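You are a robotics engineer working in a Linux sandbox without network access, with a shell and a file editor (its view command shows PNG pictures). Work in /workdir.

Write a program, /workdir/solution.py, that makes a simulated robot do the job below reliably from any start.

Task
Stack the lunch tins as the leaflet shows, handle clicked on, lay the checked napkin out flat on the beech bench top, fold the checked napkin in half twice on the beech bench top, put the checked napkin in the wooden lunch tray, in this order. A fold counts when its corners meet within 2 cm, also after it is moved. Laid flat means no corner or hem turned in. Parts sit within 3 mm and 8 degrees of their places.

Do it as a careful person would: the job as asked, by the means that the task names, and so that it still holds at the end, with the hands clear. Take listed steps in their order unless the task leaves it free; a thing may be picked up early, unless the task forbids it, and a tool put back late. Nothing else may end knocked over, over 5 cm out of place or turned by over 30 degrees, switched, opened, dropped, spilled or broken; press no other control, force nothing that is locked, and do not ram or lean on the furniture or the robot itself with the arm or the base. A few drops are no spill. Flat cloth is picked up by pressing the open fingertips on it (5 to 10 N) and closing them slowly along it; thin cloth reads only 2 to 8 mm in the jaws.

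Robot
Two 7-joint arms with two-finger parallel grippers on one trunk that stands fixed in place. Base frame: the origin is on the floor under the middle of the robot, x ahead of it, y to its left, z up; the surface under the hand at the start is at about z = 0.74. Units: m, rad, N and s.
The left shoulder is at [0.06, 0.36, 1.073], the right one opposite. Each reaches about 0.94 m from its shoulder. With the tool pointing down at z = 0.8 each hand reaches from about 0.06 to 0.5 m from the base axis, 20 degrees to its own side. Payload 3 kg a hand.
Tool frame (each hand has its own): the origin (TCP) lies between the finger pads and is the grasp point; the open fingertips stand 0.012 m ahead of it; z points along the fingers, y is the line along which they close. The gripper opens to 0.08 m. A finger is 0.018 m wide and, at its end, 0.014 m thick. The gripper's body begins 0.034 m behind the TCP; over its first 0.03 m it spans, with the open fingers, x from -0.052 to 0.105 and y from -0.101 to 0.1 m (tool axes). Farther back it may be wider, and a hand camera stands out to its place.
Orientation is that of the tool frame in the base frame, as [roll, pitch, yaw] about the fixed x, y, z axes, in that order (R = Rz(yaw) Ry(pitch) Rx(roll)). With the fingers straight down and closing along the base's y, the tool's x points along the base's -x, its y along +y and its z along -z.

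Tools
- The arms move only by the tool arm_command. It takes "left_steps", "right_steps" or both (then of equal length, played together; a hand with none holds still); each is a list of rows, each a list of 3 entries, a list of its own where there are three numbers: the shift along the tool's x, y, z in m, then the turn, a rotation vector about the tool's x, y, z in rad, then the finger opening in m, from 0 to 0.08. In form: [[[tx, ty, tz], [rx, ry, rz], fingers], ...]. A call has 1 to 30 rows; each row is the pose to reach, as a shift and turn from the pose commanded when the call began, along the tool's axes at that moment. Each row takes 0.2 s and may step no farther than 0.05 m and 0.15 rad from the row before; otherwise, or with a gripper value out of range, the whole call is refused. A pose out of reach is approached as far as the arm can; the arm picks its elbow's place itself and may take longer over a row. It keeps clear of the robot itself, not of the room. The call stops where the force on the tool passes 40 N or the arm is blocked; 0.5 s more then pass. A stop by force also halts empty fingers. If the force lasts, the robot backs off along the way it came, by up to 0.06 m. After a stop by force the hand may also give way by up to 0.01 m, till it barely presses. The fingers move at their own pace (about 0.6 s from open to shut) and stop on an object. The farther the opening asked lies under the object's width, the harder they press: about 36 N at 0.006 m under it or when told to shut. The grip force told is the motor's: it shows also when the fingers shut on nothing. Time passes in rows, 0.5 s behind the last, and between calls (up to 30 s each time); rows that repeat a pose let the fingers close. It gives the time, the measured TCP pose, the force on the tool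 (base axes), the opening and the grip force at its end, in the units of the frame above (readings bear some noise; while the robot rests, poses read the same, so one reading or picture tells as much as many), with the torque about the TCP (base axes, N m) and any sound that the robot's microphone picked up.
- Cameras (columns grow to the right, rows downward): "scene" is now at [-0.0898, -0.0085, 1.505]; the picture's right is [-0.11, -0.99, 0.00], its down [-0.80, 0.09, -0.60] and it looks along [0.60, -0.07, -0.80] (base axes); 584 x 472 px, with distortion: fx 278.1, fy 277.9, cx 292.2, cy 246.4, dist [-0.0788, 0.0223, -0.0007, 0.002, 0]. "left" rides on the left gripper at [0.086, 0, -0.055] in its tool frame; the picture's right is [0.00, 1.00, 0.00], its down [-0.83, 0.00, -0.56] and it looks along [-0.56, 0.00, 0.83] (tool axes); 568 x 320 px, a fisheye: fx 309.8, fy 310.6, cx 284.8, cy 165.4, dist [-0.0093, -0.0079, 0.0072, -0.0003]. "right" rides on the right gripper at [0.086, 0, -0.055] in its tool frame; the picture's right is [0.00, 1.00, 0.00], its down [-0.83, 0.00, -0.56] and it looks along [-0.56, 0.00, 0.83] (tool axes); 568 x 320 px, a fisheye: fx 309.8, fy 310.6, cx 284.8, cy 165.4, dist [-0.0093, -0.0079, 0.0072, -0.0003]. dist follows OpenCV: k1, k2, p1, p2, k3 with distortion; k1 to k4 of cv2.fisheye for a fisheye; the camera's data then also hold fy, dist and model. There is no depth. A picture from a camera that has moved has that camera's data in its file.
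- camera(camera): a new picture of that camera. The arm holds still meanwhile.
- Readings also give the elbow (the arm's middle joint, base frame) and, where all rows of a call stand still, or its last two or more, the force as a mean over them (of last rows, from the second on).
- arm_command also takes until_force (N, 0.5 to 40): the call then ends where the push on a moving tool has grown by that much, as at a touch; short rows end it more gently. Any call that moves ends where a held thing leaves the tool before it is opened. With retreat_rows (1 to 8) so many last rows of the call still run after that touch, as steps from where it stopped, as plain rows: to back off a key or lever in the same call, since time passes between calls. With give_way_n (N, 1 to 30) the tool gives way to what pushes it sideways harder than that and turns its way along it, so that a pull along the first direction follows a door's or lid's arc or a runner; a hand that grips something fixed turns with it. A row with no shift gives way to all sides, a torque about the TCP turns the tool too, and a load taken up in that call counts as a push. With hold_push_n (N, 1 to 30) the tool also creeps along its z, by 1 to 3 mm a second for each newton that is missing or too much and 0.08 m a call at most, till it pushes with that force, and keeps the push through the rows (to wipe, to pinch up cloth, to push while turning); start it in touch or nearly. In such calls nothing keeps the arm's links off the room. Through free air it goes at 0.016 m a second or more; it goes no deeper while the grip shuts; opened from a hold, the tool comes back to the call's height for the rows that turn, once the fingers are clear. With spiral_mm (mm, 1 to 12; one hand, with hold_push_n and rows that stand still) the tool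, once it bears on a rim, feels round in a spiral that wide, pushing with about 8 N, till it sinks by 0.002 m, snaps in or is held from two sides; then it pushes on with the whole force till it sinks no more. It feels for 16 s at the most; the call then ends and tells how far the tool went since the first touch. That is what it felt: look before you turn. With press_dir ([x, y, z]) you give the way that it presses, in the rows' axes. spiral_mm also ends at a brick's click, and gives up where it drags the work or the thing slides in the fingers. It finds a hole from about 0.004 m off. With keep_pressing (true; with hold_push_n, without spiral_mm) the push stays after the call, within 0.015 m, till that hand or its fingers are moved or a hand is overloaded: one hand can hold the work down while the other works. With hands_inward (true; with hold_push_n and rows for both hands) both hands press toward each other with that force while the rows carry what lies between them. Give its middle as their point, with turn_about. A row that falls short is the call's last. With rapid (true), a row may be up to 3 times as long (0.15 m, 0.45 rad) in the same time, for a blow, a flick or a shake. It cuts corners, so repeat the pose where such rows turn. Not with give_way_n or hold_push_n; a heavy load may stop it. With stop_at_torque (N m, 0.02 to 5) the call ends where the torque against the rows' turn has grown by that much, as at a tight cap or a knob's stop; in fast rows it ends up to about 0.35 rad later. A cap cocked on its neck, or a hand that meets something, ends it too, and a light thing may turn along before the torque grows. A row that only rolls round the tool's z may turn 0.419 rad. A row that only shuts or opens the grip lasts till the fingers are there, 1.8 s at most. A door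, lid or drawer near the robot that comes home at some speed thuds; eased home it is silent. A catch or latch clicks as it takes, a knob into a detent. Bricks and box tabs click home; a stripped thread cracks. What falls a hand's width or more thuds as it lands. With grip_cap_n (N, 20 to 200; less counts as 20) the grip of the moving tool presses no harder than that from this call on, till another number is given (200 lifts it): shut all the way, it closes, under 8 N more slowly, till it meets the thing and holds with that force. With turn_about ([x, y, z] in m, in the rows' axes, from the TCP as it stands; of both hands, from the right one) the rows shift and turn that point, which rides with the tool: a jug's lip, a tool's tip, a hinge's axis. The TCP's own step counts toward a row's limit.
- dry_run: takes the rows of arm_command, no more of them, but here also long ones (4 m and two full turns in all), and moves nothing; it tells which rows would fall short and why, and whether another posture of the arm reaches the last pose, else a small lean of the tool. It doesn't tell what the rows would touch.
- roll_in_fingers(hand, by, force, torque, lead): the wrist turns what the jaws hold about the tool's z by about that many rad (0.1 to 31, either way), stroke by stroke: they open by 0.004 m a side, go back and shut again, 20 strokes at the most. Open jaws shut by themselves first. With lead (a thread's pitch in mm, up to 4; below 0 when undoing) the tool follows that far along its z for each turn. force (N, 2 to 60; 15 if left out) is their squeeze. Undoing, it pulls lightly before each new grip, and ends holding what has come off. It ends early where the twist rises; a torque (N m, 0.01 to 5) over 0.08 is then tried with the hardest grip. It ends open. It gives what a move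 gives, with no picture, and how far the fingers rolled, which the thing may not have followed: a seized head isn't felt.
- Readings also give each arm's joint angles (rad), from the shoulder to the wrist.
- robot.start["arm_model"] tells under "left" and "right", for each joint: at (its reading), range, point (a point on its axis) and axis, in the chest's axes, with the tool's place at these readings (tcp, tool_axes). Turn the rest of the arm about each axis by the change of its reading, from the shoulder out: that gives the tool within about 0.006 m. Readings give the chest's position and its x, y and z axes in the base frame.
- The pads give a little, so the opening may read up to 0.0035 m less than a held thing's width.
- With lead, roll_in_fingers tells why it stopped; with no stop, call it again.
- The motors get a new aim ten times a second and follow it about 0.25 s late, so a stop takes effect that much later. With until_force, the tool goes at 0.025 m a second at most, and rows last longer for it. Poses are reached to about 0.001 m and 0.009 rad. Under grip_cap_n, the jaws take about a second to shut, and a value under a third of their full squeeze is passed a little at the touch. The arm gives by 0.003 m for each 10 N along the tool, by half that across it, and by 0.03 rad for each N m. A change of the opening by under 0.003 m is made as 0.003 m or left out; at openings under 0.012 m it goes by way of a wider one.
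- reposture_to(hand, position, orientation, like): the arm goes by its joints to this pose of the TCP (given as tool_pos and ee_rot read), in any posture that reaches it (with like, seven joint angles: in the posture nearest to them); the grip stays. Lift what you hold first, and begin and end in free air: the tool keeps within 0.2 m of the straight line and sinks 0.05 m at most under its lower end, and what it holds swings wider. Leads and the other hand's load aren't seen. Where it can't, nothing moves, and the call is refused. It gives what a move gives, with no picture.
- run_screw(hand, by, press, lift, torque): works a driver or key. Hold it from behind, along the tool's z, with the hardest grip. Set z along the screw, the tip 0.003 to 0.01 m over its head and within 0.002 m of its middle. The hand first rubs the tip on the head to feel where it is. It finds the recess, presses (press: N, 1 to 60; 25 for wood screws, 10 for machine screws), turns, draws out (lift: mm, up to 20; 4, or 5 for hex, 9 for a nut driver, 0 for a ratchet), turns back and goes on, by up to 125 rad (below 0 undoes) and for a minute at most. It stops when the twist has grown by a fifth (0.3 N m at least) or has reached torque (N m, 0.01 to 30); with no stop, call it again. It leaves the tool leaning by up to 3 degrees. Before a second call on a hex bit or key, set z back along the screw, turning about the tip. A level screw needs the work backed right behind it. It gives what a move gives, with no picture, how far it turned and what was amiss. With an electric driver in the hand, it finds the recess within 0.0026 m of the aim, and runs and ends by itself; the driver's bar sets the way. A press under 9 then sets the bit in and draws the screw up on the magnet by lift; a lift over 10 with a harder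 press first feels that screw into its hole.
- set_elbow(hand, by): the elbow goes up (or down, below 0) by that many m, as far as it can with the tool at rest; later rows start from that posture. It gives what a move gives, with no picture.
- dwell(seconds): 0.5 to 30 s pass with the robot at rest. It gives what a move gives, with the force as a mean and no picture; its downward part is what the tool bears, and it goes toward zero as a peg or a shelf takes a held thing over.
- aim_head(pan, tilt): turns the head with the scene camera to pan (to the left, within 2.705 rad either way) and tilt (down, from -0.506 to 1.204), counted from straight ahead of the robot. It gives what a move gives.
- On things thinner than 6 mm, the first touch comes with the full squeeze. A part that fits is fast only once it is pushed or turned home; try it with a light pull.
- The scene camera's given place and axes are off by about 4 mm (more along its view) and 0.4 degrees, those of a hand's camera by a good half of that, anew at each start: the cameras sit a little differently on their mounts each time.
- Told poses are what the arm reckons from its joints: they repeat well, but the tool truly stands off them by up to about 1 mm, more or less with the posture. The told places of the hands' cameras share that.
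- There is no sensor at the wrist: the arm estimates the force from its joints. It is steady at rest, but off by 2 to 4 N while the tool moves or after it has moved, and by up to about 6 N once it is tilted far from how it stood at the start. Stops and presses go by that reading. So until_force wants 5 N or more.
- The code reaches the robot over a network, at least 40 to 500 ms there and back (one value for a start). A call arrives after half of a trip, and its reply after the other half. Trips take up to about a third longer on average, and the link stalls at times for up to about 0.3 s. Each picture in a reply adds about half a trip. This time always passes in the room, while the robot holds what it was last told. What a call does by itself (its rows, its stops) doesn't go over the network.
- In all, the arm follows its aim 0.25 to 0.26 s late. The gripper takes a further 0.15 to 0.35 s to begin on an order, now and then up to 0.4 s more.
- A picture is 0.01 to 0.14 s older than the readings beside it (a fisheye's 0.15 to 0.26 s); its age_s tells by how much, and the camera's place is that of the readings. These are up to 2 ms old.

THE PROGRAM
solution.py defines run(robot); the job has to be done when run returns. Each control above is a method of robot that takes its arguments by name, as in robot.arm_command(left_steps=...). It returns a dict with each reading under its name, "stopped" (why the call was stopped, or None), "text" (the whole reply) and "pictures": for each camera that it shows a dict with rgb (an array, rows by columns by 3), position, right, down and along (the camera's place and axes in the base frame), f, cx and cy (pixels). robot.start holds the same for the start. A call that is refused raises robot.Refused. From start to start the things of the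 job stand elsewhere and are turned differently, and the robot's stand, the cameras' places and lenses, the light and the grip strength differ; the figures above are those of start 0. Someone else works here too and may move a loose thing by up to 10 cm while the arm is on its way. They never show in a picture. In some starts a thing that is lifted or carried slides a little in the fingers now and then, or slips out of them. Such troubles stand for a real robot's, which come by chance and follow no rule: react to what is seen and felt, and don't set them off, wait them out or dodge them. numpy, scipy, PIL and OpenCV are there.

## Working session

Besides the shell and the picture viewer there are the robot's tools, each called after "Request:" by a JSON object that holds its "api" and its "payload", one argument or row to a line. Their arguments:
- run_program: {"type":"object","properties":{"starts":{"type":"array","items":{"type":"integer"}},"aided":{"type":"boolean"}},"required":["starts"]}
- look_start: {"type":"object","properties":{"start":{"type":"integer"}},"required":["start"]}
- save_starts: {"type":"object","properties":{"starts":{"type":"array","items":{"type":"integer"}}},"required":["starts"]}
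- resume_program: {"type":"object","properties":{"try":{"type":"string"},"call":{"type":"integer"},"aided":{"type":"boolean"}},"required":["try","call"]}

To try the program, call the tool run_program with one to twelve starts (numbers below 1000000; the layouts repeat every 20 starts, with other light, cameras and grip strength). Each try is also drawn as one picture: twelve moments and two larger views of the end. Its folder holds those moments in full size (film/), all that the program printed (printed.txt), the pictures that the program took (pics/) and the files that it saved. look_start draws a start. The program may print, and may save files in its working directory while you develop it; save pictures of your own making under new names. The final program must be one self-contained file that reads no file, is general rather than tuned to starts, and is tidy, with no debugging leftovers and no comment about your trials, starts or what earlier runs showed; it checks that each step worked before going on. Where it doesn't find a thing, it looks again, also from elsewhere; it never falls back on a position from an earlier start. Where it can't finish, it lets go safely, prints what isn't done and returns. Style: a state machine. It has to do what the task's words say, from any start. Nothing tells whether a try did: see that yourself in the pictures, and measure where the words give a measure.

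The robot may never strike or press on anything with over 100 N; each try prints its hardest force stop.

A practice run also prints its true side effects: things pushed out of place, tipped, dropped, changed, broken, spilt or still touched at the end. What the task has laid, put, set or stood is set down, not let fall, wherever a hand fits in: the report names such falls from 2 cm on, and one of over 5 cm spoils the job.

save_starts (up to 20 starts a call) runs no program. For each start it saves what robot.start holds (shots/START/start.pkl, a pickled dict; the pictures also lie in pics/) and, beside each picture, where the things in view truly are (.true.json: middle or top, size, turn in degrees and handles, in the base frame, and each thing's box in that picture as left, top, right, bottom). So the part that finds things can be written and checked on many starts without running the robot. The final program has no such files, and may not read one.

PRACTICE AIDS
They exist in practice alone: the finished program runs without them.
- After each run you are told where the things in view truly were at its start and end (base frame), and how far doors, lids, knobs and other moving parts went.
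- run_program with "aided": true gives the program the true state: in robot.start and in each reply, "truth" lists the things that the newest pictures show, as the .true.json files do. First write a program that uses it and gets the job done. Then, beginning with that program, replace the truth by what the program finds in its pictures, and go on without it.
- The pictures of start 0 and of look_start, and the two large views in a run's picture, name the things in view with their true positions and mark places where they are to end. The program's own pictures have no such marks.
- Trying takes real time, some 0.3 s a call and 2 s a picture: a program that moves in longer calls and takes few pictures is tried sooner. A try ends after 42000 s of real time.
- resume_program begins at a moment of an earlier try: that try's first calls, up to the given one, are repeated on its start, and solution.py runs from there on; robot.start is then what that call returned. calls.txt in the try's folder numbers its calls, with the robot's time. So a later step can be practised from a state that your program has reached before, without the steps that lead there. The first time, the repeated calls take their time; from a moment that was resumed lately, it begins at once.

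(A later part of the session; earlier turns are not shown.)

```bash
cd /workdir; cat dev/p7_napkin.py
```

```text
# ---------------------------------------------------------------- handling the napkin

ONE_LAYER = 0.0012
TWO_LAYERS = 0.00235
CLOSE_PITCH = 0.2
CLOSE_SPAN = 0.14
HALF = NAPKIN / 2
GATHER = 0.033
PACKET_GATHER = 0.037
PACKET_ROLL = 0.0022
RIDGE_OPENING = 0.045
RIDGE_SPAN = NAPKIN - 0.056
HUMP_DRAG = 0.05


@dataclass(frozen=True)
class Lay:
    """A way to lay down cloth that hangs from both hands; side tells which way across their line they draw it."""
    middle: np.ndarray
    angle: float
    side: int
    span: float
    length: float
    pitch: float = 0.0
    extra: float = 0.05
    drop: float = 0.004
    floor: float = BENCH_Z
    twists: tuple = (0.0, 0.0)

    @property
    def way(self):
        return across(heading(self.angle)) * self.side

    @property
    def end(self):
        return self.middle + self.way * (self.length - GATHER) / 2

    def path(self):
        """How far behind its last place and how high the held edge is on its way down."""
        return ((self.length + self.extra, self.length + 0.027), (self.length - 0.02, self.length - 0.033),
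                (0.035, 0.022 + self.drop), (0, self.drop))

    def stations(self):
        """Poses of the hands from where the cloth hangs free to where it lies with its middle in place."""
        return [{hand: pose.within_reach(hand, min(0.08 + 2.5 * up, 0.6)) for hand, pose in pair(
            self.end - self.way * back, self.angle, self.span, self.floor + FINGERTIP + up, 0.0, self.pitch, self.twists).items()}
            for back, up in self.path()]

    def footprint(self, width):
        return rectangle(self.middle - self.way * self.extra / 2, self.angle, width, self.length + GATHER + self.extra)

    def corners(self, width, way):
        """The left and right corner of the laid cloth's edge that faces a way."""
        return edge_toward(rectangle(self.middle, self.angle, width, self.length + GATHER)[::6], way)


def edge_toward(quad, way):
    """The left and right corner of a four-sided figure's edge that faces a way."""
    ends = sorted(np.argsort(quad @ way)[2:], key=lambda k: -quad[k, 1])
    return [Corner(quad[k], unit(unit(quad[k - 1] - quad[k]) + unit(quad[k - 3] - quad[k])), np.pi / 2, 0) for k in ends]


class Napkin:
    """Lays the napkin out, folds it and puts it in the tray."""

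    def __init__(self, arms, room):
        self.arms, self.room = arms, room
        board_edge = room.board.rim()[:, 1].min()
        self.site = vec(max(0.565, room.near + 0.24), min(board_edge - 0.25, room.right + 0.52))
        self.last_seen = self.site
        self.rest = Pose(vec(0.45, self.site[1] + 0.45, 1.1), -0.5)
        self.trail_start = vec(max(0.42, room.near + 0.11), self.site[1] + 0.17)
        self.trail_way = unit(self.site + (0.08, -0.33) - self.trail_start)
        self.quad = self.strip = self.packet = None
        self.berth = self.plan_berth()

    # ------------------------------------------------------------ looking

    def glance(self, hand, at, half, cell=0.0012):
        return Cloth(Plan(self.arms.look(hand), at, half, self.room.level(at) + 0.002, cell))

    def look(self, at=None, distance=0.58):
        """The whole napkin from above; if it is cut off or missing, from other places too."""
        places = [self.last_seen if at is None else at, self.site, self.room.tray.centre, self.site + (-0.15, 0.15),
                  self.site + (0.15, 0.0)]
        cloth = None
        for attempt in range(7):
            place = places.pop(0)
            views = (viewpoint(vec(place + (0.04 * distance, 0), BENCH_Z), distance, 0.0, slant)
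                     for slant in (0.1, 0.2, 0.0, 0.3, 0.4, -0.1, 0.5))
            view, _ = best(views, lambda pose: pose.reach("right"), 0.01)
            self.arms.travel({"right": view, "left": self.rest}, self.room, leeway=0.2)
            cloth = self.glance("right", place, 0.55 * distance, distance / 400)
            if cloth.area and (not cloth.cut.any() or attempt >= 2):
                self.last_seen = cloth.middle
                return cloth
            if cloth.area:
                places.insert(0, cloth.middle + (0.02 * attempt, 0))
            distance = min(distance * 1.25, 0.62)
            if not places:
                break
        raise Trouble("the napkin is not to be seen")

    def close_look(self, hand, corner):
        """A corner as the hand that hovers over it sees it, and the cloth round it."""
        cloth = self.glance(hand, corner.tip, 0.12, 0.0008)
        near = [k for k in cloth.corners if dist(k.tip, corner.tip) < 0.03]
        return min(near, key=lambda k: dist(k.tip, corner.tip), default=corner), cloth

    # ------------------------------------------------------------ taking and laying

    def holds(self, hand, least=ONE_LAYER):
        return self.arms.pose[hand].opening == 0 and least < self.arms.width(hand) < 0.03

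    def press(self, grips, inward=None, force=8):
        """Set the open fingertips on the cloth and shut them; with inward, the inner finger stays put."""
        arms = self.arms
        arms.follow({hand: [grip.shifted(z=0.011), grip] for hand, grip in grips.items()}, ease=3)
        rows = {hand: [grip] * 5 + [grip.but(opening=0.0)] for hand, grip in grips.items()}
        if inward is not None:
            shares = 0.2, 0.4, 0.6, 0.8, 1, 1, 1, 1, 1
            rows = {hand: [grip] * 4 + [grip.but(opening=grip.opening * (1 - shut)).shifted(*inward * grip.opening * moved / 2)
                                        for shut, moved in zip(shares, (0, *shares))] for hand, grip in grips.items()}
        arms.play(rows, hold_push_n=force, grip_cap_n=25)
        if max(arms.width(hand) for hand in grips) > 0.005:
            arms.play({hand: [arms.pose[hand].but(opening=0.0)] * 3 for hand in grips}, hold_push_n=force)

    def hover(self, grips):
        """Bring the open hands just over their grips; gives these at the height where the fingertips touch."""
        grips = {hand: grip.at_height(self.room.level(grip.point[:2]) + FINGERTIP + 0.0015 + 0.009 * np.hypot(*grip.lean))
                 for hand, grip in grips.items()}
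        self.arms.travel({hand: grip.shifted(z=0.085) for hand, grip in grips.items()}, self.room)
        self.arms.follow({hand: [grip.shifted(z=0.03)] for hand, grip in grips.items()})
        return grips

    def lift_off(self, hands):
        """Lift the shut hands a little; tells whether they all hold cloth."""
        arms = self.arms
        arms.play(arms.rows({hand: [arms.pose[hand].but(opening=0.0).shifted(z=z) for z in (0.015, 0.04)] for hand in hands}, 0.13))
        return all(self.holds(hand) for hand in hands)

    def pinch(self, grips, inward=None, force=8):
        """Take cloth off the bench and lift it a little; across an edge, one hand shuts after the other."""
        grips = self.hover(grips)
        if inward is None or len(grips) == 1:
            self.press(grips, inward, force)
        else:
            self.press({"right": grips["right"]}, inward, force)
            slack = unit(grips["left"].point - grips["right"].point)[:2] * 0.004
            self.arms.play({"right": [self.arms.pose["right"].but(opening=0.0).shifted(*slack, 0.007)]})
            self.press({"left": grips["left"]}, inward, force)
        return self.lift_off(list(grips))

    def hem_grip(self, hand, spot, inward, yaw, gather=GATHER, thickness=0.0012):
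        """A grip across an edge: one finger just outside it on the bench, the other on the cloth."""
        opening = gather + 0.011
        roll = -thickness / (opening + 0.009) * across(inward)
        return Pose(vec(spot + inward * (gather - opening / 2), self.room.level(spot) + FINGERTIP),
                    nearest_angle(yaw, -SIDE[hand] * 1.2, 2 * np.pi), opening, roll)

    def tip_grip(self, hand, corner, side, upper=False):
        """A grip across one hem of a corner and the way it closes; for the upper layer alone, a leaned one beside it."""
        hem = corner.hem(side)
        inward = -side * across(hem)
        grip = self.hem_grip(hand, corner.tip + hem * 0.016, inward, bearing(hem))
        if upper:
            return Pose(grip.point + vec(hem * 0.006 + inward * 0.023, 0), grip.yaw, 0.036).pitched(CLOSE_PITCH), None
        return grip, inward

    def take_one_layer(self, hand, grip, inward):
        if self.pinch({hand: grip}, inward) and (inward is None or not self.holds(hand, TWO_LAYERS)):
            return True
        self.put_back([hand])
        return False

    def edge_grips(self, left, right, cloths=None):
        """Grips of both hands across the edge between two corners, the way they close, and the side the edge faces."""
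        edge, length = unit(right.tip - left.tip), dist(right.tip, left.tip)
        side = np.sign(across(edge) @ (left.inward + right.inward))
        inward = across(edge) * side
        span, pitch, *fold = (length - 0.032, 0.0) if length > 0.25 else (CLOSE_SPAN, CLOSE_PITCH, PACKET_GATHER, PACKET_ROLL)
        grips = {}
        for hand, pose in pair((left.tip + right.tip) / 2, bearing(-edge), span, 0).items():
            spot = cloths[hand].edge_at(pose.point[:2], inward) if cloths else None
            grips[hand] = self.hem_grip(hand, pose.point[:2] if spot is None else spot, inward, pose.yaw, *fold).pitched(pitch)
        return grips, inward, side

    def take_edge(self, left, right, least=ONE_LAYER):
        """Both hands take an edge after a close look at its ends; gives the side it faces, or 0 if they missed."""
        grips = self.edge_grips(left, right)[0]
        apart = 0.05 * (dist(left.tip, right.tip) < 0.25)
        self.arms.travel({hand: grip.shifted(*-apart * heading(grip.yaw), 0.12) for hand, grip in grips.items()}, self.room)
        corners, cloths = zip(self.close_look("left", left), self.close_look("right", right))
        grips, inward, side = self.edge_grips(*corners, dict(zip(HANDS, cloths)))
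        if self.pinch(grips, inward) and all(self.holds(hand, least) for hand in HANDS):
            return side
        self.put_back(HANDS)
        return 0

    def corner_grip(self, hand, corner, depth, opening):
        spot = corner.tip + corner.inward * depth
        return Pose(vec(spot, self.room.level(spot) + FINGERTIP), easy_yaw(hand, bearing(corner.inward)), opening)

    def release(self, hands, outward=(0.0, 0.0)):
        """Open the hands, with the inner fingers staying put, and lift them."""
        arms = self.arms
        start = {hand: arms.pose[hand] for hand in hands}
        arms.play({hand: [pose.but(opening=0.034).shifted(*np.multiply(outward, by)) for by in (0, 0.008, 0.015)]
                   for hand, pose in start.items()})
        arms.follow({hand: [arms.pose[hand].shifted(z=z) for z in (0.03, 0.09)] for hand in hands}, leeway=0.2)

    def put_back(self, hands):
        """Set down what was only just lifted."""
        self.arms.follow({hand: [self.arms.pose[hand].shifted(z=-0.025)] for hand in hands}, ease=2)
        self.release(hands)

    def let_go(self):
        """After trouble: lower what is still held onto the free bench and open the hands."""
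        arms = self.arms
        arms.pose = {hand: arms.measured(hand) for hand in HANDS}
        holding = [hand for hand in HANDS if self.holds(hand)]
        for hand in HANDS:
            if hand not in holding:
                pose = arms.pose[hand].but(opening=0.04)
                aside = Pose(vec(0.45, self.site[1] + 0.45 * SIDE[hand], 1.1), -0.5 * SIDE[hand])
                arms.go(hand, pose, pose.at_height(max(pose.point[2], 1.0)), aside, leeway=1)
        if holding:
            shift = self.site - np.mean([arms.pose[hand].point[:2] for hand in holding], 0)
            high = {hand: arms.pose[hand].at_height(max(arms.pose[hand].point[2], 1.0)) for hand in holding}
            low = {hand: pose.shifted(*shift) for hand, pose in high.items()}
            arms.follow({hand: [high[hand], low[hand], low[hand].at_height(0.8)] for hand in holding}, leeway=1)
            self.release(holding)
        self.last_seen = self.site

    def ease(self, lay):
        stations = lay.stations()
        between = [{hand: stations[1][hand].toward(stations[2][hand], share) for hand in HANDS} for share in (0.3, 0.6, 0.85)]
        return min(self.room.ease(poses) for poses in stations + between) + 0.005

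    def plan_lay(self, wishes, width, leeway=0.3, step=0.02, then=lambda lay: 1):
        """The lay nearest to a wished one that suits both arms and what follows, with the cloth on the free bench."""
        def margin(lay):
            gap = self.room.floor_gap(lay.footprint(width))
            for test in (then, self.ease):
                gap = gap - 0.02 if gap < -0.02 else min(gap, test(lay))
            return gap

        changes = product(np.arange(-4, 5) * step, np.arange(-4, 5) * step, np.arange(-2, 3) * leeway / 2)
        changes = sorted(changes, key=lambda c: np.hypot(c[0], c[1]) + 0.15 * abs(c[2]))
        lay, ease = best((replace(wish, middle=wish.middle + (x, y), angle=wish.angle + twist)
                          for x, y, twist in changes for wish in wishes), margin)
        log('  plan', lay.middle, np.degrees(lay.angle), lay.side, ease)
        return lay

    def hoist(self, lay):
        """Lift the cloth in both hands till it hangs, and bring it to where the lay begins."""
        arms = self.arms
        first = lay.stations()[0]
        left, right = (arms.pose[hand].point for hand in HANDS)
        middle, span = (left + right) / 2, dist(left, right)
        angle = nearest_angle(bearing(left - right), np.pi / 2, 2 * np.pi)
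        twists = vec(arms.pose["left"].yaw + np.pi, arms.pose["right"].yaw) - angle
        goal = (first["left"].point + first["right"].point) / 2
        top = max(goal[2], middle[2])
        route = [{hand: arms.pose[hand].at_height(middle[2] + min(0.14, top - middle[2])) for hand in HANDS}]
        for share in (0.25, 0.5, 0.75):
            z = min(top, route[0]["left"].point[2] + 0.5 * share)
            poses = pair(middle[:2] + (goal - middle)[:2] * share, angle + (lay.angle - angle) * share,
                         span + (lay.span - span) * share, z, 0.0, lay.pitch, twists + (lay.twists - twists) * share)
            route.append({hand: pose.within_reach(hand, 0.4) for hand, pose in poses.items()})
        self.draw(route + [first])

    def draw(self, stations, **options):
        self.arms.follow({hand: [poses[hand] for poses in stations] for hand in HANDS}, leeway=0.03, **options)
        if not all(self.holds(hand) for hand in HANDS):
            raise Trouble("the napkin slipped")

    def lay(self, lay, hands=HANDS):
        """Let the cloth hang, draw it down onto its place, and open the hands."""
        self.hoist(lay)
        self.draw(lay.stations()[1:], ease=3)
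        self.release(hands, lay.way)
        self.last_seen = lay.middle

    def spread(self, side, span, twist=0.0):
        """Lay the napkin out from the two neighbouring corners in the hands."""
< truncated lines 289-326 >
...0.17), (0.53, 0.13))

    def leave_on_trail(self, twist):
        """Set the drawn-out napkin down; gives the corners at its trailing end."""
        self.arms.travel({"left": self.rest}, self.room, leeway=0.2)
        self.trail(twist, (0.42, 0.05))
        self.release(["right"])
        cloth = self.look(self.trail_start + self.trail_way * 0.25, 0.5)
        end = (cloth.outline @ self.trail_way).min()
        return sorted((k for k in cloth.corners if k.tip @ self.trail_way < end + 0.04), key=lambda k: -k.grade)

    def take_far_end(self, least):
        """The left hand takes the trailing corner if that is far enough from the right one; gives its twist, or None."""
        way, held = self.trail_way, self.arms.pose["right"]
        near = self.trail_start + way * 0.14
        view = viewpoint(vec(near, BENCH_Z), 0.34, bearing(way), 0.45).within_reach("left")
        for attempt in range(3):
            self.arms.travel({"left": view}, self.room, leeway=0.1)
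            cloth = self.glance("left", near, 0.24)
            if not len(cloth.outline):
                break
            tip = cloth.outline[np.argmin(cloth.outline @ way)]
            ends = [k for k in cloth.corners if (k.tip - tip) @ way < 0.025 and k.inward @ way > 0.5]
            end = max(ends, key=lambda k: k.grade, default=Corner(tip, way, np.pi / 2, 0))
            scoop = self.corner_grip("left", end, 0.03 + 0.003 * attempt, 0.065)
            grips = [(*self.tip_grip("left", end, side), side * np.pi / 4)
                     for side in cloth.sides(end) if end.grade > 0.5 and not attempt] + [(scoop, None, 0.0)]
            (grip, inward, twist), ease = best(grips, lambda entry: self.room.ease({"left": entry[0], "right": held}), 0)
            log('  span', dist(scoop.point, held.point), end.grade, twist)
            if dist(scoop.point, held.point) < least or ease < -0.01:
                break
            if self.pinch({"left": grip}, inward):
                return twist
            self.release(["left"])
        return None

    def take_diagonal(self, cloth):
        """Get opposite corners into the hands; gives the twists of both."""
        corners = sorted(cloth.corners, key=lambda k: 1.5 * k.tip[1] - k.grade)
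        for least in (0.355, 0.355, 0.345, 0.3):
            twist = self.take_first_corner(corners)
            self.draw_out(twist)
            left_twist = self.take_far_end(least)
            if left_twist is not None:
                return left_twist, twist
            corners = self.leave_on_trail(twist)
        raise Trouble("no opposite corners were caught")

    def take_apex(self, lay):
        """The left hand takes the upper point of the triangle; gives the side to which its hem faces."""
        near = lay.middle - lay.way * 0.1
        held = self.arms.pose["right"]
        view = viewpoint(vec(near, BENCH_Z), 0.3, bearing(held.point[:2] - near), 0.55).within_reach("left")
        for upper in (False, True, False, True):
            self.arms.travel({"left": view}, self.room, leeway=0.1)
            corners = self.glance("left", near, 0.2).corners
            if not corners:
                break
            apex = max(corners, key=lambda k: 0.05 * k.grade - k.tip @ lay.way)
            side = max((-1, 1), key=lambda s: apex.hem(s) @ (held.point[:2] - apex.tip))
            grip, inward = self.tip_grip("left", apex, side, upper)
            grip, ease = best([grip, grip.pitched(0.1 if upper else CLOSE_PITCH)],
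                              lambda g: self.room.ease({"left": g, "right": held}))
            if ease < -0.01:
                break
            if self.take_one_layer("left", grip, inward):
                return -side
        raise Trouble("no second corner was caught")

    def open_up(self, cloth):
        """From a heap by way of a triangle to two neighbouring corners."""
        twists = self.take_diagonal(cloth)
        span = min(self.span() + 0.01, 0.435)
        wish = Lay(self.site + (0.006, 0), np.radians(80), -1, span, 0.235, CLOSE_PITCH, drop=0.031, twists=twists)
        lay = self.plan_lay([wish], span - 0.05, 0.1)
        self.lay(lay, ["left"])
        side = self.take_apex(lay)
        self.spread(side, 0.31, twists[1] - side * np.pi / 4 if twists[1] else 0.0)

    def lay_again(self, cloth):
        """Lay the napkin anew from its neatest hem; tells whether one was within reach."""
        def margin(ends):
            grips = self.edge_grips(*ends)[0]
            left, right = (grips[hand].point[:2] for hand in HANDS)
            return min(self.room.ease(grips), left[1] - right[1] + 0.1, self.room.floor_gap(np.array([left, right])) - 0.02)

        for hem in cloth.hems():
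            ends, ease = best((hem, hem[::-1]), margin, 1)
            if ease > -0.008:
                side = self.take_edge(*ends)
                if side:
                    self.spread(side, 0.316)
                return True
        return False

    def flatten(self):
        relays = 0
        for _ in range(9):
            cloth = self.look()
            match, lack = cloth.flatness()
            log('flat?', cloth.area / NAPKIN ** 2, match, lack, len(cloth.hems()))
            if match > 0.5 and lack < 0.014 + 0.0015 * relays and cloth.area > 0.95 * NAPKIN ** 2:
                return cloth
            if cloth.area > 0.62 * NAPKIN ** 2 and relays < 4 and self.lay_again(cloth):
                relays += 1
            else:
                relays = 0
                self.open_up(cloth)
        raise Trouble("the napkin does not lie flat")

    # ------------------------------------------------------------ folding

    def on_border(self, cloth, grips):
        """The grips moved, after a close look, onto the nearest border between the checks, and what the hands see."""
        along = unit(grips["left"].point - grips["right"].point)[:2]
        way = across(along)
        self.arms.travel({hand: grip.shifted(*SIDE[hand] * along * 0.01, 0.1) for hand, grip in grips.items()}, self.room)
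        spots = {hand: grip.point[:2] - SIDE[hand] * along * 0.025 for hand, grip in grips.items()}
        border = nearest_angle(0, np.angle(sum(np.exp(1j * cloth.phase(spot, way)) for spot in spots.values())))
        close = {hand: self.glance(hand, grips[hand].point[:2], 0.09, 0.0008) for hand in HANDS}
        beyond = {hand: nearest_angle(close[hand].phase(spots[hand], way) - border, 0, 2 * np.pi) for hand in HANDS}
        log('  border', [(round(nearest_angle(cloth.phase(spots[h], way) - border, 0, 2 * np.pi) / np.pi * CHECK * 1000), round(beyond[h] / np.pi * CHECK * 1000)) for h in HANDS])
        return {hand: grips[hand].shifted(*-way * CHECK * beyond[hand] / np.pi) for hand in HANDS}, close

    def fold_once(self, cloth):
        """Pinch a ridge along the middle, lift it so that the halves hang together, and lay them down."""
        def ridge(quad):
            depths = np.array([0.03, NAPKIN - 0.03]) / NAPKIN
            a, b = (cloth.halfway(*(quad[:2] + (quad[:1:-1] - quad[:2]) * depth)) for depth in depths)
            a, b = (crossing((a, unit(b - a)), fit_line(hem)) for hem in (quad[:2], quad[2:]))
            return pair((a + b) / 2, nearest_angle(bearing(b - a), np.pi / 2), dist(a, b) - 0.05, BENCH_Z + FINGERTIP, RIDGE_OPENING)

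        ridges = sorted((ridge(np.roll(cloth.quad(), k, 0)) for k in (0, 1)), key=lambda grips: -np.sin(grips["right"].yaw))
        self.strip = self.strip or self.plan_strip()
        if not self.pinch(self.on_border(cloth, best(ridges, self.room.ease, 0)[0])[0], force=10):
            self.put_back(HANDS)
            raise Trouble("the napkin's middle was not caught")
        self.lay(self.strip)
        return self.folded(NAPKIN, HALF)

    def folded(self, length, width):
        """The folded napkin from above; it has to be neat and of that size."""
        cloth = self.look(distance=0.22 + 0.75 * length)
        quad = cloth.quad()
        if quad is not None:
            if dist(quad[0], quad[1]) < dist(quad[1], quad[2]):
                quad = np.roll(quad, 1, 0)
            excess = np.linalg.norm(quad - np.roll(quad, -1, 0), axis=1) - (length, width, length, width)
            log('folded', np.int32(excess * 1000), cloth.area / (length * width))
            if abs(excess).max() < 0.022 and abs(cloth.area / (length * width) - 1) < 0.09:
                self.quad = quad
                return cloth
        raise Trouble("the fold is not neat")

    @staticmethod
    def crosswise(hem, to_spine):
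        """Grips across the once folded napkin, from a point of its open edge."""
        angle = nearest_angle(bearing(to_spine), np.pi / 2)
        return pair(hem + to_spine * (0.018 + CLOSE_SPAN / 2), angle, CLOSE_SPAN, BENCH_Z + FINGERTIP, RIDGE_OPENING, CLOSE_PITCH)

    def plan_strip(self):
        """Where to lay the once folded napkin, so that both hands can take it across its middle and drag it."""
        def crosswise_ease(lay):
            dragged = rectangle(lay.middle + lay.way * HUMP_DRAG, lay.angle, NAPKIN - 0.04, HALF)
            return min(self.room.floor_gap(dragged), *(
                self.room.ease(self.crosswise(lay.middle + lay.way * (drag - HALF / 2), lay.way)) for drag in (0, HUMP_DRAG)))

        wishes = [Lay(self.site, np.radians(angle), side, RIDGE_SPAN, 0.155, extra=0.07) for angle in (140, 40) for side in (1, -1)]
        return self.plan_lay(wishes, NAPKIN, 0.26, then=crosswise_ease)

    def plan_packet(self):
        """Where to lay the twice folded napkin, so that it can be taken by its last fold with the tray alongside."""
        later = replace(self.room, tray=self.berth)

        def beside_tray(lay):
            grips = self.edge_grips(*lay.corners(HALF, lay.way))[0]
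            return min(self.berth.gap(rectangle(lay.middle, lay.angle, HALF, HALF)).min() - 0.005, later.ease(grips))

        wish = Lay(self.site + (-0.02, 0.08), np.pi / 2, 1, CLOSE_SPAN, 0.153, CLOSE_PITCH, 0.1)
        return self.plan_lay([wish], HALF, 0.5, 0.025, beside_tray)

    def span(self):
        return dist(*(self.arms.pose[hand].point for hand in HANDS))

    def lay_packet(self, lay):
        """Lay down the twice folded napkin that hangs by its last fold."""
        self.lay(lay)
        self.part_hands()
        self.folded(HALF, HALF)

    def raise_hump(self, grips, hem_hand, to_spine):
        """Get both layers into the hand at the open edge, where a pinch alone would take the upper one only.

        That hand pushes up a small hump and hovers astride it. The other one pinches the fold and drags it away,
        which makes the hump grow in both layers till the jaws can shut on it.
        """
        arms = self.arms
        grips = self.hover(grips)
        arms.follow({hand: [grip.shifted(z=0.011), grip] for hand, grip in grips.items()}, ease=3)
        arms.play({hand: [grip] * 5 + [grip.but(opening=0.036)] * 8 if hand == hem_hand else [grip] * 8 + [grip.but(opening=0.0)] * 5
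                   for hand, grip in grips.items()}, hold_push_n=8, grip_cap_n=25)
        self.spy(hem_hand)
        z = arms.measured(hem_hand).point[2]
        raised = {hand: arms.pose[hand].at_height(z + (0.004 if hand == hem_hand else 0.01)) for hand in HANDS}
        astride = {**raised, hem_hand: raised[hem_hand].but(opening=0.05)}
        arms.follow({hand: [raised[hand]] * 2 + [astride[hand]] * 2 + [astride[hand].shifted(*to_spine * HUMP_DRAG)]
                     for hand in HANDS}, speed=0.08)
        self.spy(hem_hand)
        arms.play({hem_hand: [arms.pose[hem_hand].but(opening=0.0)]})
        log('  jaws', [round(arms.width(h) * 1000, 1) for h in HANDS], hem_hand)

    def spy(self, hand):
        self.arms.look(hand)

    def take_strip(self, cloth):
        """Both hands take the once folded napkin by a ridge across its middle."""
        spine, hem = sorted((self.quad[:2], self.quad[:1:-1]), key=lambda edge: -edge.mean(0) @ self.strip.way)
        to_spine = across(unit(spine[1] - spine[0]))
        to_spine *= np.sign(to_spine @ self.strip.way)
        middle = crossing((cloth.halfway(*(0.8 * spine + 0.2 * hem)), to_spine), fit_line(hem))
        grips, close = self.on_border(cloth, self.crosswise(middle, to_spine))
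        hem_hand = min(HANDS, key=lambda hand: grips[hand].point[:2] @ to_spine)
        middle = grips[hem_hand].point[:2] - to_spine * 0.018
        edges = [close[hem_hand].edge_at(middle + across(to_spine) * aside, to_spine) for aside in (-0.03, 0, 0.03)]
        depth = np.mean([(edge - middle) @ to_spine for edge in edges if edge is not None] or [0.0])
        log('  hem', hem_hand, round(depth * 1000))
        self.raise_hump({hand: grip.shifted(*to_spine * depth) for hand, grip in grips.items()}, hem_hand, to_spine)
        lifted = self.lift_off(HANDS)
        self.spy(hem_hand)
        if not lifted:
            self.put_back(HANDS)
            raise Trouble("the napkin's middle was not caught")

    def fold_twice(self, cloth):
        """The same as the first fold, across the middle of the strip."""
        self.packet = self.packet or self.plan_packet()
        self.take_strip(cloth)
        self.lay_packet(self.packet)

    def part_hands(self):
        apart = unit(self.arms.pose["left"].point - self.arms.pose["right"].point)[:2] * 0.04
        raised = {hand: self.arms.pose[hand].shifted(z=0.1) for hand in HANDS}
        self.arms.follow({hand: [pose, pose.shifted(*SIDE[hand] * apart, 0.02)] for hand, pose in raised.items()}, leeway=0.2)

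    # ------------------------------------------------------------ into the tray

    @staticmethod
    def tray_lay(tray):
        """A lay that draws the napkin's lower end in over the rim."""
        return Lay(tray.centre, tray.yaw + np.pi / 2, 1, CLOSE_SPAN, 0.14, CLOSE_PITCH, 0.09, floor=TRAY_FLOOR + 0.002)

    def plan_berth(self):
        """The place farthest to the right where both hands reach into the tray."""
        def margin(tray):
            gap = self.room.floor_gap(tray.rim(), tray=False) + 0.012
            return gap - 0.02 if gap < 0 else min(gap, self.ease(self.tray_lay(tray)))

        places = product(np.arange(-0.41, -0.2, 0.015), np.arange(0.405, 0.57, 0.015), (0.0, 0.2))
        berth, ease = best((Square(vec(x, y), yaw, TRAY_HALF) for y, x, yaw in places), margin, 0.01)
        log('  berth', berth.centre, berth.yaw, ease)
        return berth

    def put_in_tray(self):
        self.last_seen = self.quad.mean(0)
        for _ in range(3):
            self.folded(HALF, HALF)
            if self.take_edge(*edge_toward(self.quad, self.packet.way), TWO_LAYERS):
                return self.lay_packet(self.tray_lay(self.room.tray))
            self.part_hands()
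        raise Trouble("the folded napkin was not caught")

    def check_in_tray(self):
        self.last_seen = self.room.tray.centre
        self.folded(HALF, HALF)
        if self.room.tray.gap(self.quad).max() > 0:
            raise Trouble("the napkin is not inside the tray")
```

```bash
cd /workdir; cat dev/p6_clothsee.py dev/p8_tray.py dev/p9_job.py
```

```text
# ---------------------------------------------------------------- seeing the napkin

NAPKIN = 0.352
CHECKS = 24
CHECK = NAPKIN / CHECKS


@dataclass
class Corner:
    """A point of the napkin's outline; match tells how much the checks there look like one of its own corners."""
    tip: np.ndarray
    inward: np.ndarray
    angle: float
    flaw: float
    match: float = 0.0

    @property
    def grade(self):
        """About 1 for a corner of the napkin that lies flat, below 0.5 for other points."""
        return self.match - 0.8 * abs(self.angle - np.pi / 2) - 40 * max(self.flaw - 0.002, 0)

    def hem(self, side):
        """The direction of the hem that leaves the corner to the left (1) or right (-1) of its middle line."""
        return heading(bearing(self.inward) + side * self.angle / 2)


class Cloth:
    """The napkin as it shows in a plan."""

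    def __init__(self, plan):
        self.plan = plan
        redness, yellowness = chroma(cv2.GaussianBlur(plan.rgb, (0, 0), 0.7))
        self.redness = redness
        self.mask = self._segment(redness, yellowness)
        self.area = self.mask.sum() * plan.cell ** 2
        self.middle = plan.xy[self.mask].mean(0) if self.area else None
        contours, _ = cv2.findContours(self.mask.astype(np.uint8), cv2.RETR_EXTERNAL, cv2.CHAIN_APPROX_NONE)
        self.outline = self._evened(plan.place(contours[0][:, 0, ::-1])) if self.area > 4e-4 else np.zeros((0, 2))
        self.cut = plan.at(plan.grown(~np.pad(plan.seen[1:-1, 1:-1], 1), 0.004), self.outline) > 0
        self.corners = self._corners()

    def _segment(self, redness, yellowness):
        plan = self.plan
        tint = redness - 1.2 * yellowness
        wood = np.percentile(tint[plan.seen], 35) if plan.seen.any() else 0
        red = plan.opened(plan.seen & (tint > wood + 0.55) & (redness > 0.4), 0.0018)
        labels, count = ndimage.label(red)
        sizes = np.bincount(labels.ravel()) * plan.cell ** 2
        squares = red & (sizes < 4 * CHECK ** 2)[labels]
        core = largest_patch(plan.closed(squares, 0.016), squares / sizes[labels])
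        if len(np.unique(labels[core & squares])) < 6:
            return np.zeros_like(core)
        core = largest_patch(plan.closed(red & plan.grown(core, 0.03), 0.014), core)
        near = plan.grown(core, 1.7 * CHECK)
        around = plan.seen & plan.grown(near, 0.03) & ~near
        on_red_wood = around.any() and np.median(redness[around]) > np.percentile(redness[core], 10) + 0.2
        paleness = np.minimum(redness, 0.3) * (0.4 if on_red_wood else 1) - 1.2 * yellowness
        white = np.percentile(paleness[core], 25)
        floor = np.percentile(paleness[around], 50) if around.any() else wood
        glare = (plan.rgb[..., 1] > 243) & (redness < 0.06) & ~plan.grown(core, 1.1 * CHECK)
        cloth = plan.seen & near & ~glare & (paleness > white - np.clip(0.42 * (white - floor), 0.06, 0.16))
        cloth = plan.opened(ndimage.binary_fill_holes(cloth | core), 0.003)
        return ndimage.binary_fill_holes(largest_patch(plan.closed(cloth, 0.008), core))

    @staticmethod
    def _evened(outline):
        """The outline with a point every 2 mm."""
        ring = np.vstack([outline, outline[:1]])
        run = np.r_[0, np.cumsum(np.linalg.norm(np.diff(ring, axis=0), axis=1))]
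        return np.stack([np.interp(np.arange(0, run[-1], 0.002), run, ring[:, k]) for k in (0, 1)], -1)

    def _corners(self, arm=20):
        """Places where two fairly straight stretches of the outline meet in a point."""
        ring = self.outline
        if len(ring) < 4 * arm:
            return []
        chord = (np.roll(ring, arm, 0) + np.roll(ring, -arm, 0)) / 2
        sharpness = np.linalg.norm(chord - ring, axis=1) * (self.plan.at(self.mask, (chord + ring) / 2) > 0.5)
        peaks = (sharpness == ndimage.maximum_filter1d(sharpness, arm + 1, mode="wrap")) & (sharpness > 0.014)
        found = []
        for i in np.flatnonzero(peaks):
            if self.cut[(i + np.arange(-arm // 2, arm // 2 + 1)) % len(ring)].any():
                continue
            sides = [ring[(i + way * np.arange(5, arm + 5)) % len(ring)] for way in (-1, 1)]
            lines = [fit_line(side) for side in sides]
            ways = [way * np.sign(way @ (middle - ring[i])) for middle, way in lines]
            tip = crossing(*lines)
            flaw = max(np.abs((side - tip) @ across(way)).max() for side, way in zip(sides, ways))
            if dist(tip, ring[i]) > 0.018:
                tip, flaw = ring[i], flaw + 0.01
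            inward = unit(ways[0] + ways[1])
            found.append(Corner(tip, inward, np.arccos(np.clip(ways[0] @ ways[1], -1, 1)), flaw,
                                self._corner_match(tip, inward)))
        return found

    def _likeness(self, points, u, v):
        """Best correlation, over small shifts, of the picture with the checks at check coordinates u and v."""
        shifts = np.array([[x, y] for x in (-1, 0, 1) for y in (-1, 0, 1)]) * 0.003
        seen = np.minimum(self.plan.at(self.redness, points + shifts[:, None]), 0.8)
        stripes = np.array([((u + i) % 2 < 1) * 1.0 + ((v + j) % 2 < 1) for i in (0, 1) for j in (0, 1)])
        seen, checks = [(m - m.mean(1)[:, None]) / (m.std(1)[:, None] + 1e-6) for m in (seen, stripes ** 2)]
        return (checks @ seen.T / len(u)).max(1)

    def _corner_match(self, tip, inward):
        u, v = np.mgrid[0.25:3:0.5, 0.25:3:0.5].reshape(2, -1)
        ways = [heading(bearing(inward) - np.pi / 4 + twist) for twist in (-0.1, 0, 0.1)]
        return max(self._likeness(tip + CHECK * (np.outer(u, w) + np.outer(v, across(w))), u, v).max() for w in ways)

    def sides(self, corner):
        """A corner's hems, first the one across which the cloth lies flatter."""
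        u, v = np.mgrid[0.25:3.5:0.5, 0.25:2:0.5].reshape(2, -1)
        strips = {side: np.outer(u, corner.hem(-side)) + side * np.outer(v, across(corner.hem(-side))) for side in (-1, 1)}
        return sorted(strips, key=lambda side: -self._likeness(corner.tip + CHECK * strips[side], u, v).max())

    def edge_at(self, spot, inward, leeway=0.025):
        """The spot moved along a line onto the outline, or None where the outline does not show there."""
        depth, aside = (self.outline - spot) @ inward, (self.outline - spot) @ across(inward)
        here = (abs(depth) < leeway) & (abs(aside) < 0.012) & ~self.cut
        return spot + inward * np.percentile(depth[here], 20) if here.sum() > 5 else None

    def phase(self, spot, way, breadth=1.75):
        """How far, as an angle, a spot lies along a way behind the beginning of a red stripe; breadth is in checks."""
        t, s = np.mgrid[-1.875:2:0.25, -breadth:breadth:8j].reshape(2, -1)
        seen = self.plan.at(self.redness, spot + CHECK * (np.outer(t, way) + np.outer(s, across(way))))
        return np.angle(1j * seen @ np.exp(-1j * np.pi * t))

    def halfway(self, a, b):
        """The point between two points of the outline that has as many checks before it as behind it."""
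        points = np.linspace(a + unit(b - a) * 2 * CHECK, b - unit(b - a) * 2 * CHECK, 81)
        count = np.unwrap([self.phase(point, unit(b - a)) for point in points])
        if abs((count[-1] - count[0]) / np.pi + 4 - CHECKS) > 1.6:
            return (a + b) / 2
        return points[np.argmin(abs(count - (count[0] + count[-1]) / 2))]

    def bend(self, a, b):
        """How far the outline strays from the straight line between two of its points."""
        i, j = sorted(int(np.argmin(np.linalg.norm(self.outline - p, axis=1))) for p in (a, b))
        stretches = self.outline[i:j + 1], np.vstack([self.outline[j:], self.outline[:i + 1]])
        return np.abs((min(stretches, key=len) - a) @ across(unit(b - a))).max()

    def hems(self):
        """Pairs of the napkin's own corners that have one hem between them, the neatest first."""
        found = []
        for a, b in combinations([k for k in self.corners if k.grade > 0.35], 2):
            way = unit(b.tip - a.tip)
            same_side = (a.inward @ across(way)) * (b.inward @ across(way)) > 0.2
            if same_side and min(a.inward @ way, -b.inward @ way) > 0.35 and 0.3 < dist(a.tip, b.tip) < 0.37:
                fault = abs(dist(a.tip, b.tip) - NAPKIN) + 0.5 * self.bend(a.tip, b.tip)
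                found.append((fault - 0.03 * min(a.grade, b.grade), a, b))
        return [(a, b) for _, a, b in sorted(found, key=lambda entry: entry[0])]

    def quad(self):
        """The corners of the four-sided figure that fits the outline, in order round it, or None."""
        if len(self.outline) < 80 or self.cut.mean() > 0.1:
            return None
        box = cv2.boxPoints(cv2.minAreaRect(self.outline.astype(np.float32))).astype(float)
        lines = []
        for a, b in zip(box, np.roll(box, -1, 0)):
            along = (self.outline - a) @ unit(b - a) / dist(a, b)
            side = self.outline[(abs(along - 0.5) < 0.4) & (abs((self.outline - a) @ across(unit(b - a))) < 0.035)]
            if len(side) < 15:
                return None
            lines.append(fit_line(side))
        return np.array([crossing(lines[k - 1], lines[k]) for k in range(4)])

    def flatness(self):
        """How well the worst part shows the checks of the open napkin, and how much its worst corner or hem lacks."""
        quad = self.quad()
        if quad is None or self.area < 0.9 * NAPKIN ** 2:
            return 0.0, NAPKIN
        blocks = []
        for i, j in np.mgrid[:CHECKS:4, :CHECKS:4].reshape(2, -1).T:
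            u, v = np.mgrid[i + 0.25:i + 4:0.5, j + 0.25:j + 4:0.5].reshape(2, -1)
            s, t = u / CHECKS, v / CHECKS
            blocks.append(self._likeness(np.stack([(1 - s) * (1 - t), s * (1 - t), s * t, (1 - s) * t], -1) @ quad, u, v))
        rim = np.vstack([np.linspace(a, b, 24) for a, b in zip(quad, np.roll(quad, -1, 0))])
        gaps = np.linalg.norm(rim[:, None] - self.outline, axis=-1).min(1)
        return np.min(blocks, 0).max(), gaps.max()


# ---------------------------------------------------------------- moving the tray

ASIDE = {hand: Pose(vec(0.45, 0.5 * SIDE[hand], 1.15), -0.5 * SIDE[hand]) for hand in HANDS}


def step_aside(arms):
    """Both hands up and out of the head's view."""
    arms.follow({hand: [arms.pose[hand].at_height(max(arms.pose[hand].point[2], 1.0)), ASIDE[hand]] for hand in HANDS}, leeway=1)


class Tray:
    """Slides the tray over the bench with the right hand on its far wall."""

    def __init__(self, arms, room):
        self.arms, self.room = arms, room
        self.home = None
        self.parking = Square(vec(room.near + 0.185, room.right + 0.14), 0.0, TRAY_HALF)

    def locate(self):
        room = self.room
        for distance in (0.4, 0.48, 0.4):
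            view = viewpoint(vec(room.tray.centre + (0.015, 0), BENCH_Z), distance, 0.0, 0.13).within_reach("right")
            self.arms.travel({"right": view}, room, leeway=0.2)
            tray = find_tray(self.arms.look("right"), room.tray.centre, 0.13)
            if tray:
                room.tray = tray
                return
            step_aside(self.arms)
            room.tray = (find_room(self.arms.look("scene")) or room).tray
        raise Trouble("the tray is not to be seen")

    @staticmethod
    def grip(tray, opening, up=0.0):
        return Pose(vec(tray.centre + heading(tray.yaw) * 0.1225, TRAY_TOP + 0.002 + up), tray.yaw + np.pi / 2, opening)

    def take(self):
        arms = self.arms
        for _ in range(3):
            self.locate()
            tray = self.room.tray
            arms.travel({"right": self.grip(tray, 0.03, 0.08)}, self.room)
            arms.go("right", self.grip(tray, 0.03, 0.018))
            if not arms.play(arms.rows({"right": [self.grip(tray, 0.03)]}, 0.05), until_force=9):
                arms.play({"right": [self.grip(tray, 0.0)]}, grip_cap_n=40)
                if 0.0025 < arms.width("right") < 0.012:
                    self.home = self.home or tray
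                    return
            self.let_go()
        raise Trouble("the tray was not caught")

    def let_go(self):
        pose = self.arms.measured("right").but(opening=0.02)
        self.arms.go("right", pose, pose, pose, pose.shifted(z=0.08), leeway=1)

    def slide(self, goal):
        """Along the bench's near side, round the things farther back."""
        self.take()
        start = self.room.tray
        nearer, farther = sorted((start, goal), key=lambda tray: tray.centre[0])
        corner = replace(farther, centre=vec(nearer.centre[0], farther.centre[1]))
        try:
            self.arms.go("right", self.grip(corner, 0.0), self.grip(goal, 0.0), speed=0.15)
            if self.arms.width("right") < 0.0025:
                raise Trouble("the tray slipped")
            self.room.tray = goal
        finally:
            self.let_go()

    def stands_at(self, place):
        tray = self.room.tray
        return dist(tray.centre, place.centre) < 0.025 and abs(nearest_angle(tray.yaw - place.yaw, 0, np.pi / 2)) < 0.15


# ---------------------------------------------------------------- the job

class Job:
    """The state machine: each state is a method that does one step, checks it, and names the next state."""

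    TRIES = {"look_round": 4, "stack_tins": 24, "flatten": 12}
    CLOTH_STEPS = "flatten", "fold_once", "fold_twice", "fill_tray", "check"
    TASKS = ("the tins are not stacked with the handle clicked on", "the napkin is not laid out flat",
             "the napkin is not folded twice", "the napkin is not in the tray", "the tray is not back in its place")

    def __init__(self, robot):
        self.robot, self.arms = robot, Arms(robot)
        self.room = self.tins = self.tray = self.napkin = self.cloth = None
        self.visits = {}
        self.done = 0

    def look_round(self):
        self.robot.aim_head(pan=(0.0, -0.15, 0.15, 0.0)[self.visits["look_round"] - 1], tilt=0.9)
        step_aside(self.arms)
        self.room = find_room(self.arms.look("scene"))
        if not self.room:
            return "look_round"
        self.tins, self.tray = Tins(self.arms, self.room), Tray(self.arms, self.room)
        return "stack_tins"

    def stack_tins(self):
        self.tins.survey()
        if PARTS[self.tins.top] is not GRIP:
            self.tins.add()
            return "stack_tins"
        self.done = 1
        self.napkin = Napkin(self.arms, self.room)
        return "park_tray"

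    def park_tray(self):
        self.arms.travel({"left": self.napkin.rest}, self.room, leeway=0.2)
        self.tray.locate()
        if self.tray.home is None or not self.tray.stands_at(self.tray.parking):
            self.tray.slide(self.tray.parking)
        return "flatten"

    def flatten(self):
        self.done = 1
        self.cloth = self.napkin.flatten()
        self.done = 2
        return "fold_once"

    def fold_once(self):
        self.cloth = self.napkin.fold_once(self.cloth)
        return "fold_twice"

    def fold_twice(self):
        self.napkin.fold_twice(self.cloth)
        self.done = 3
        return "fetch_tray"

    def fetch_tray(self):
        self.tray.slide(self.napkin.berth)
        return "fill_tray"

    def fill_tray(self):
        self.napkin.put_in_tray()
        self.done = 4
        return "return_tray"

    def return_tray(self):
        self.tray.slide(self.tray.home)
        self.tray.locate()
        return "check" if self.tray.stands_at(self.tray.home) else "return_tray"

    def check(self):
        self.napkin.check_in_tray()
        self.done = 5
        return "finish"

    def recover(self, state):
        """Free the hands after a step that did not work."""
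        if state == "stack_tins" and self.tins.carrying:
            self.tins.set_down()
        if state in self.CLOTH_STEPS:
            self.napkin.let_go()

    def finish(self):
        if self.tray and self.tray.home and not self.tray.stands_at(self.tray.home):
            step_aside(self.arms)
            self.tray.slide(self.tray.home)
        step_aside(self.arms)

    def attempt(self, action, *arguments):
        """Do something again till nothing stops it, three times at the most."""
        for _ in range(3):
            with suppress(Trouble, self.robot.Refused):
                return action(*arguments)

    def run(self):
        state = "look_round"
        while state != "finish":
            self.visits[state] = self.visits.get(state, 0) + 1
            if self.visits[state] > self.TRIES.get(state, 14):
                break
            try:
                log('##', state, self.arms.reading["t"])
                state = getattr(self, state)()
            except (Trouble, self.robot.Refused) as trouble:
                print(f"{state}: {str(trouble)[:70]}")
                log('TROUBLE', str(trouble)[:100], [l[:150] for l in self.arms.reading['text'].split('\n') if 'reach' in l])
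                self.attempt(self.recover, state)
                if state in self.CLOTH_STEPS:
                    state = "park_tray"
        self.attempt(self.finish)
        print("done" if self.done == len(self.TASKS) else "not done: " + "; ".join(self.TASKS[self.done:]))


def run(robot):
    Job(robot).run()
```

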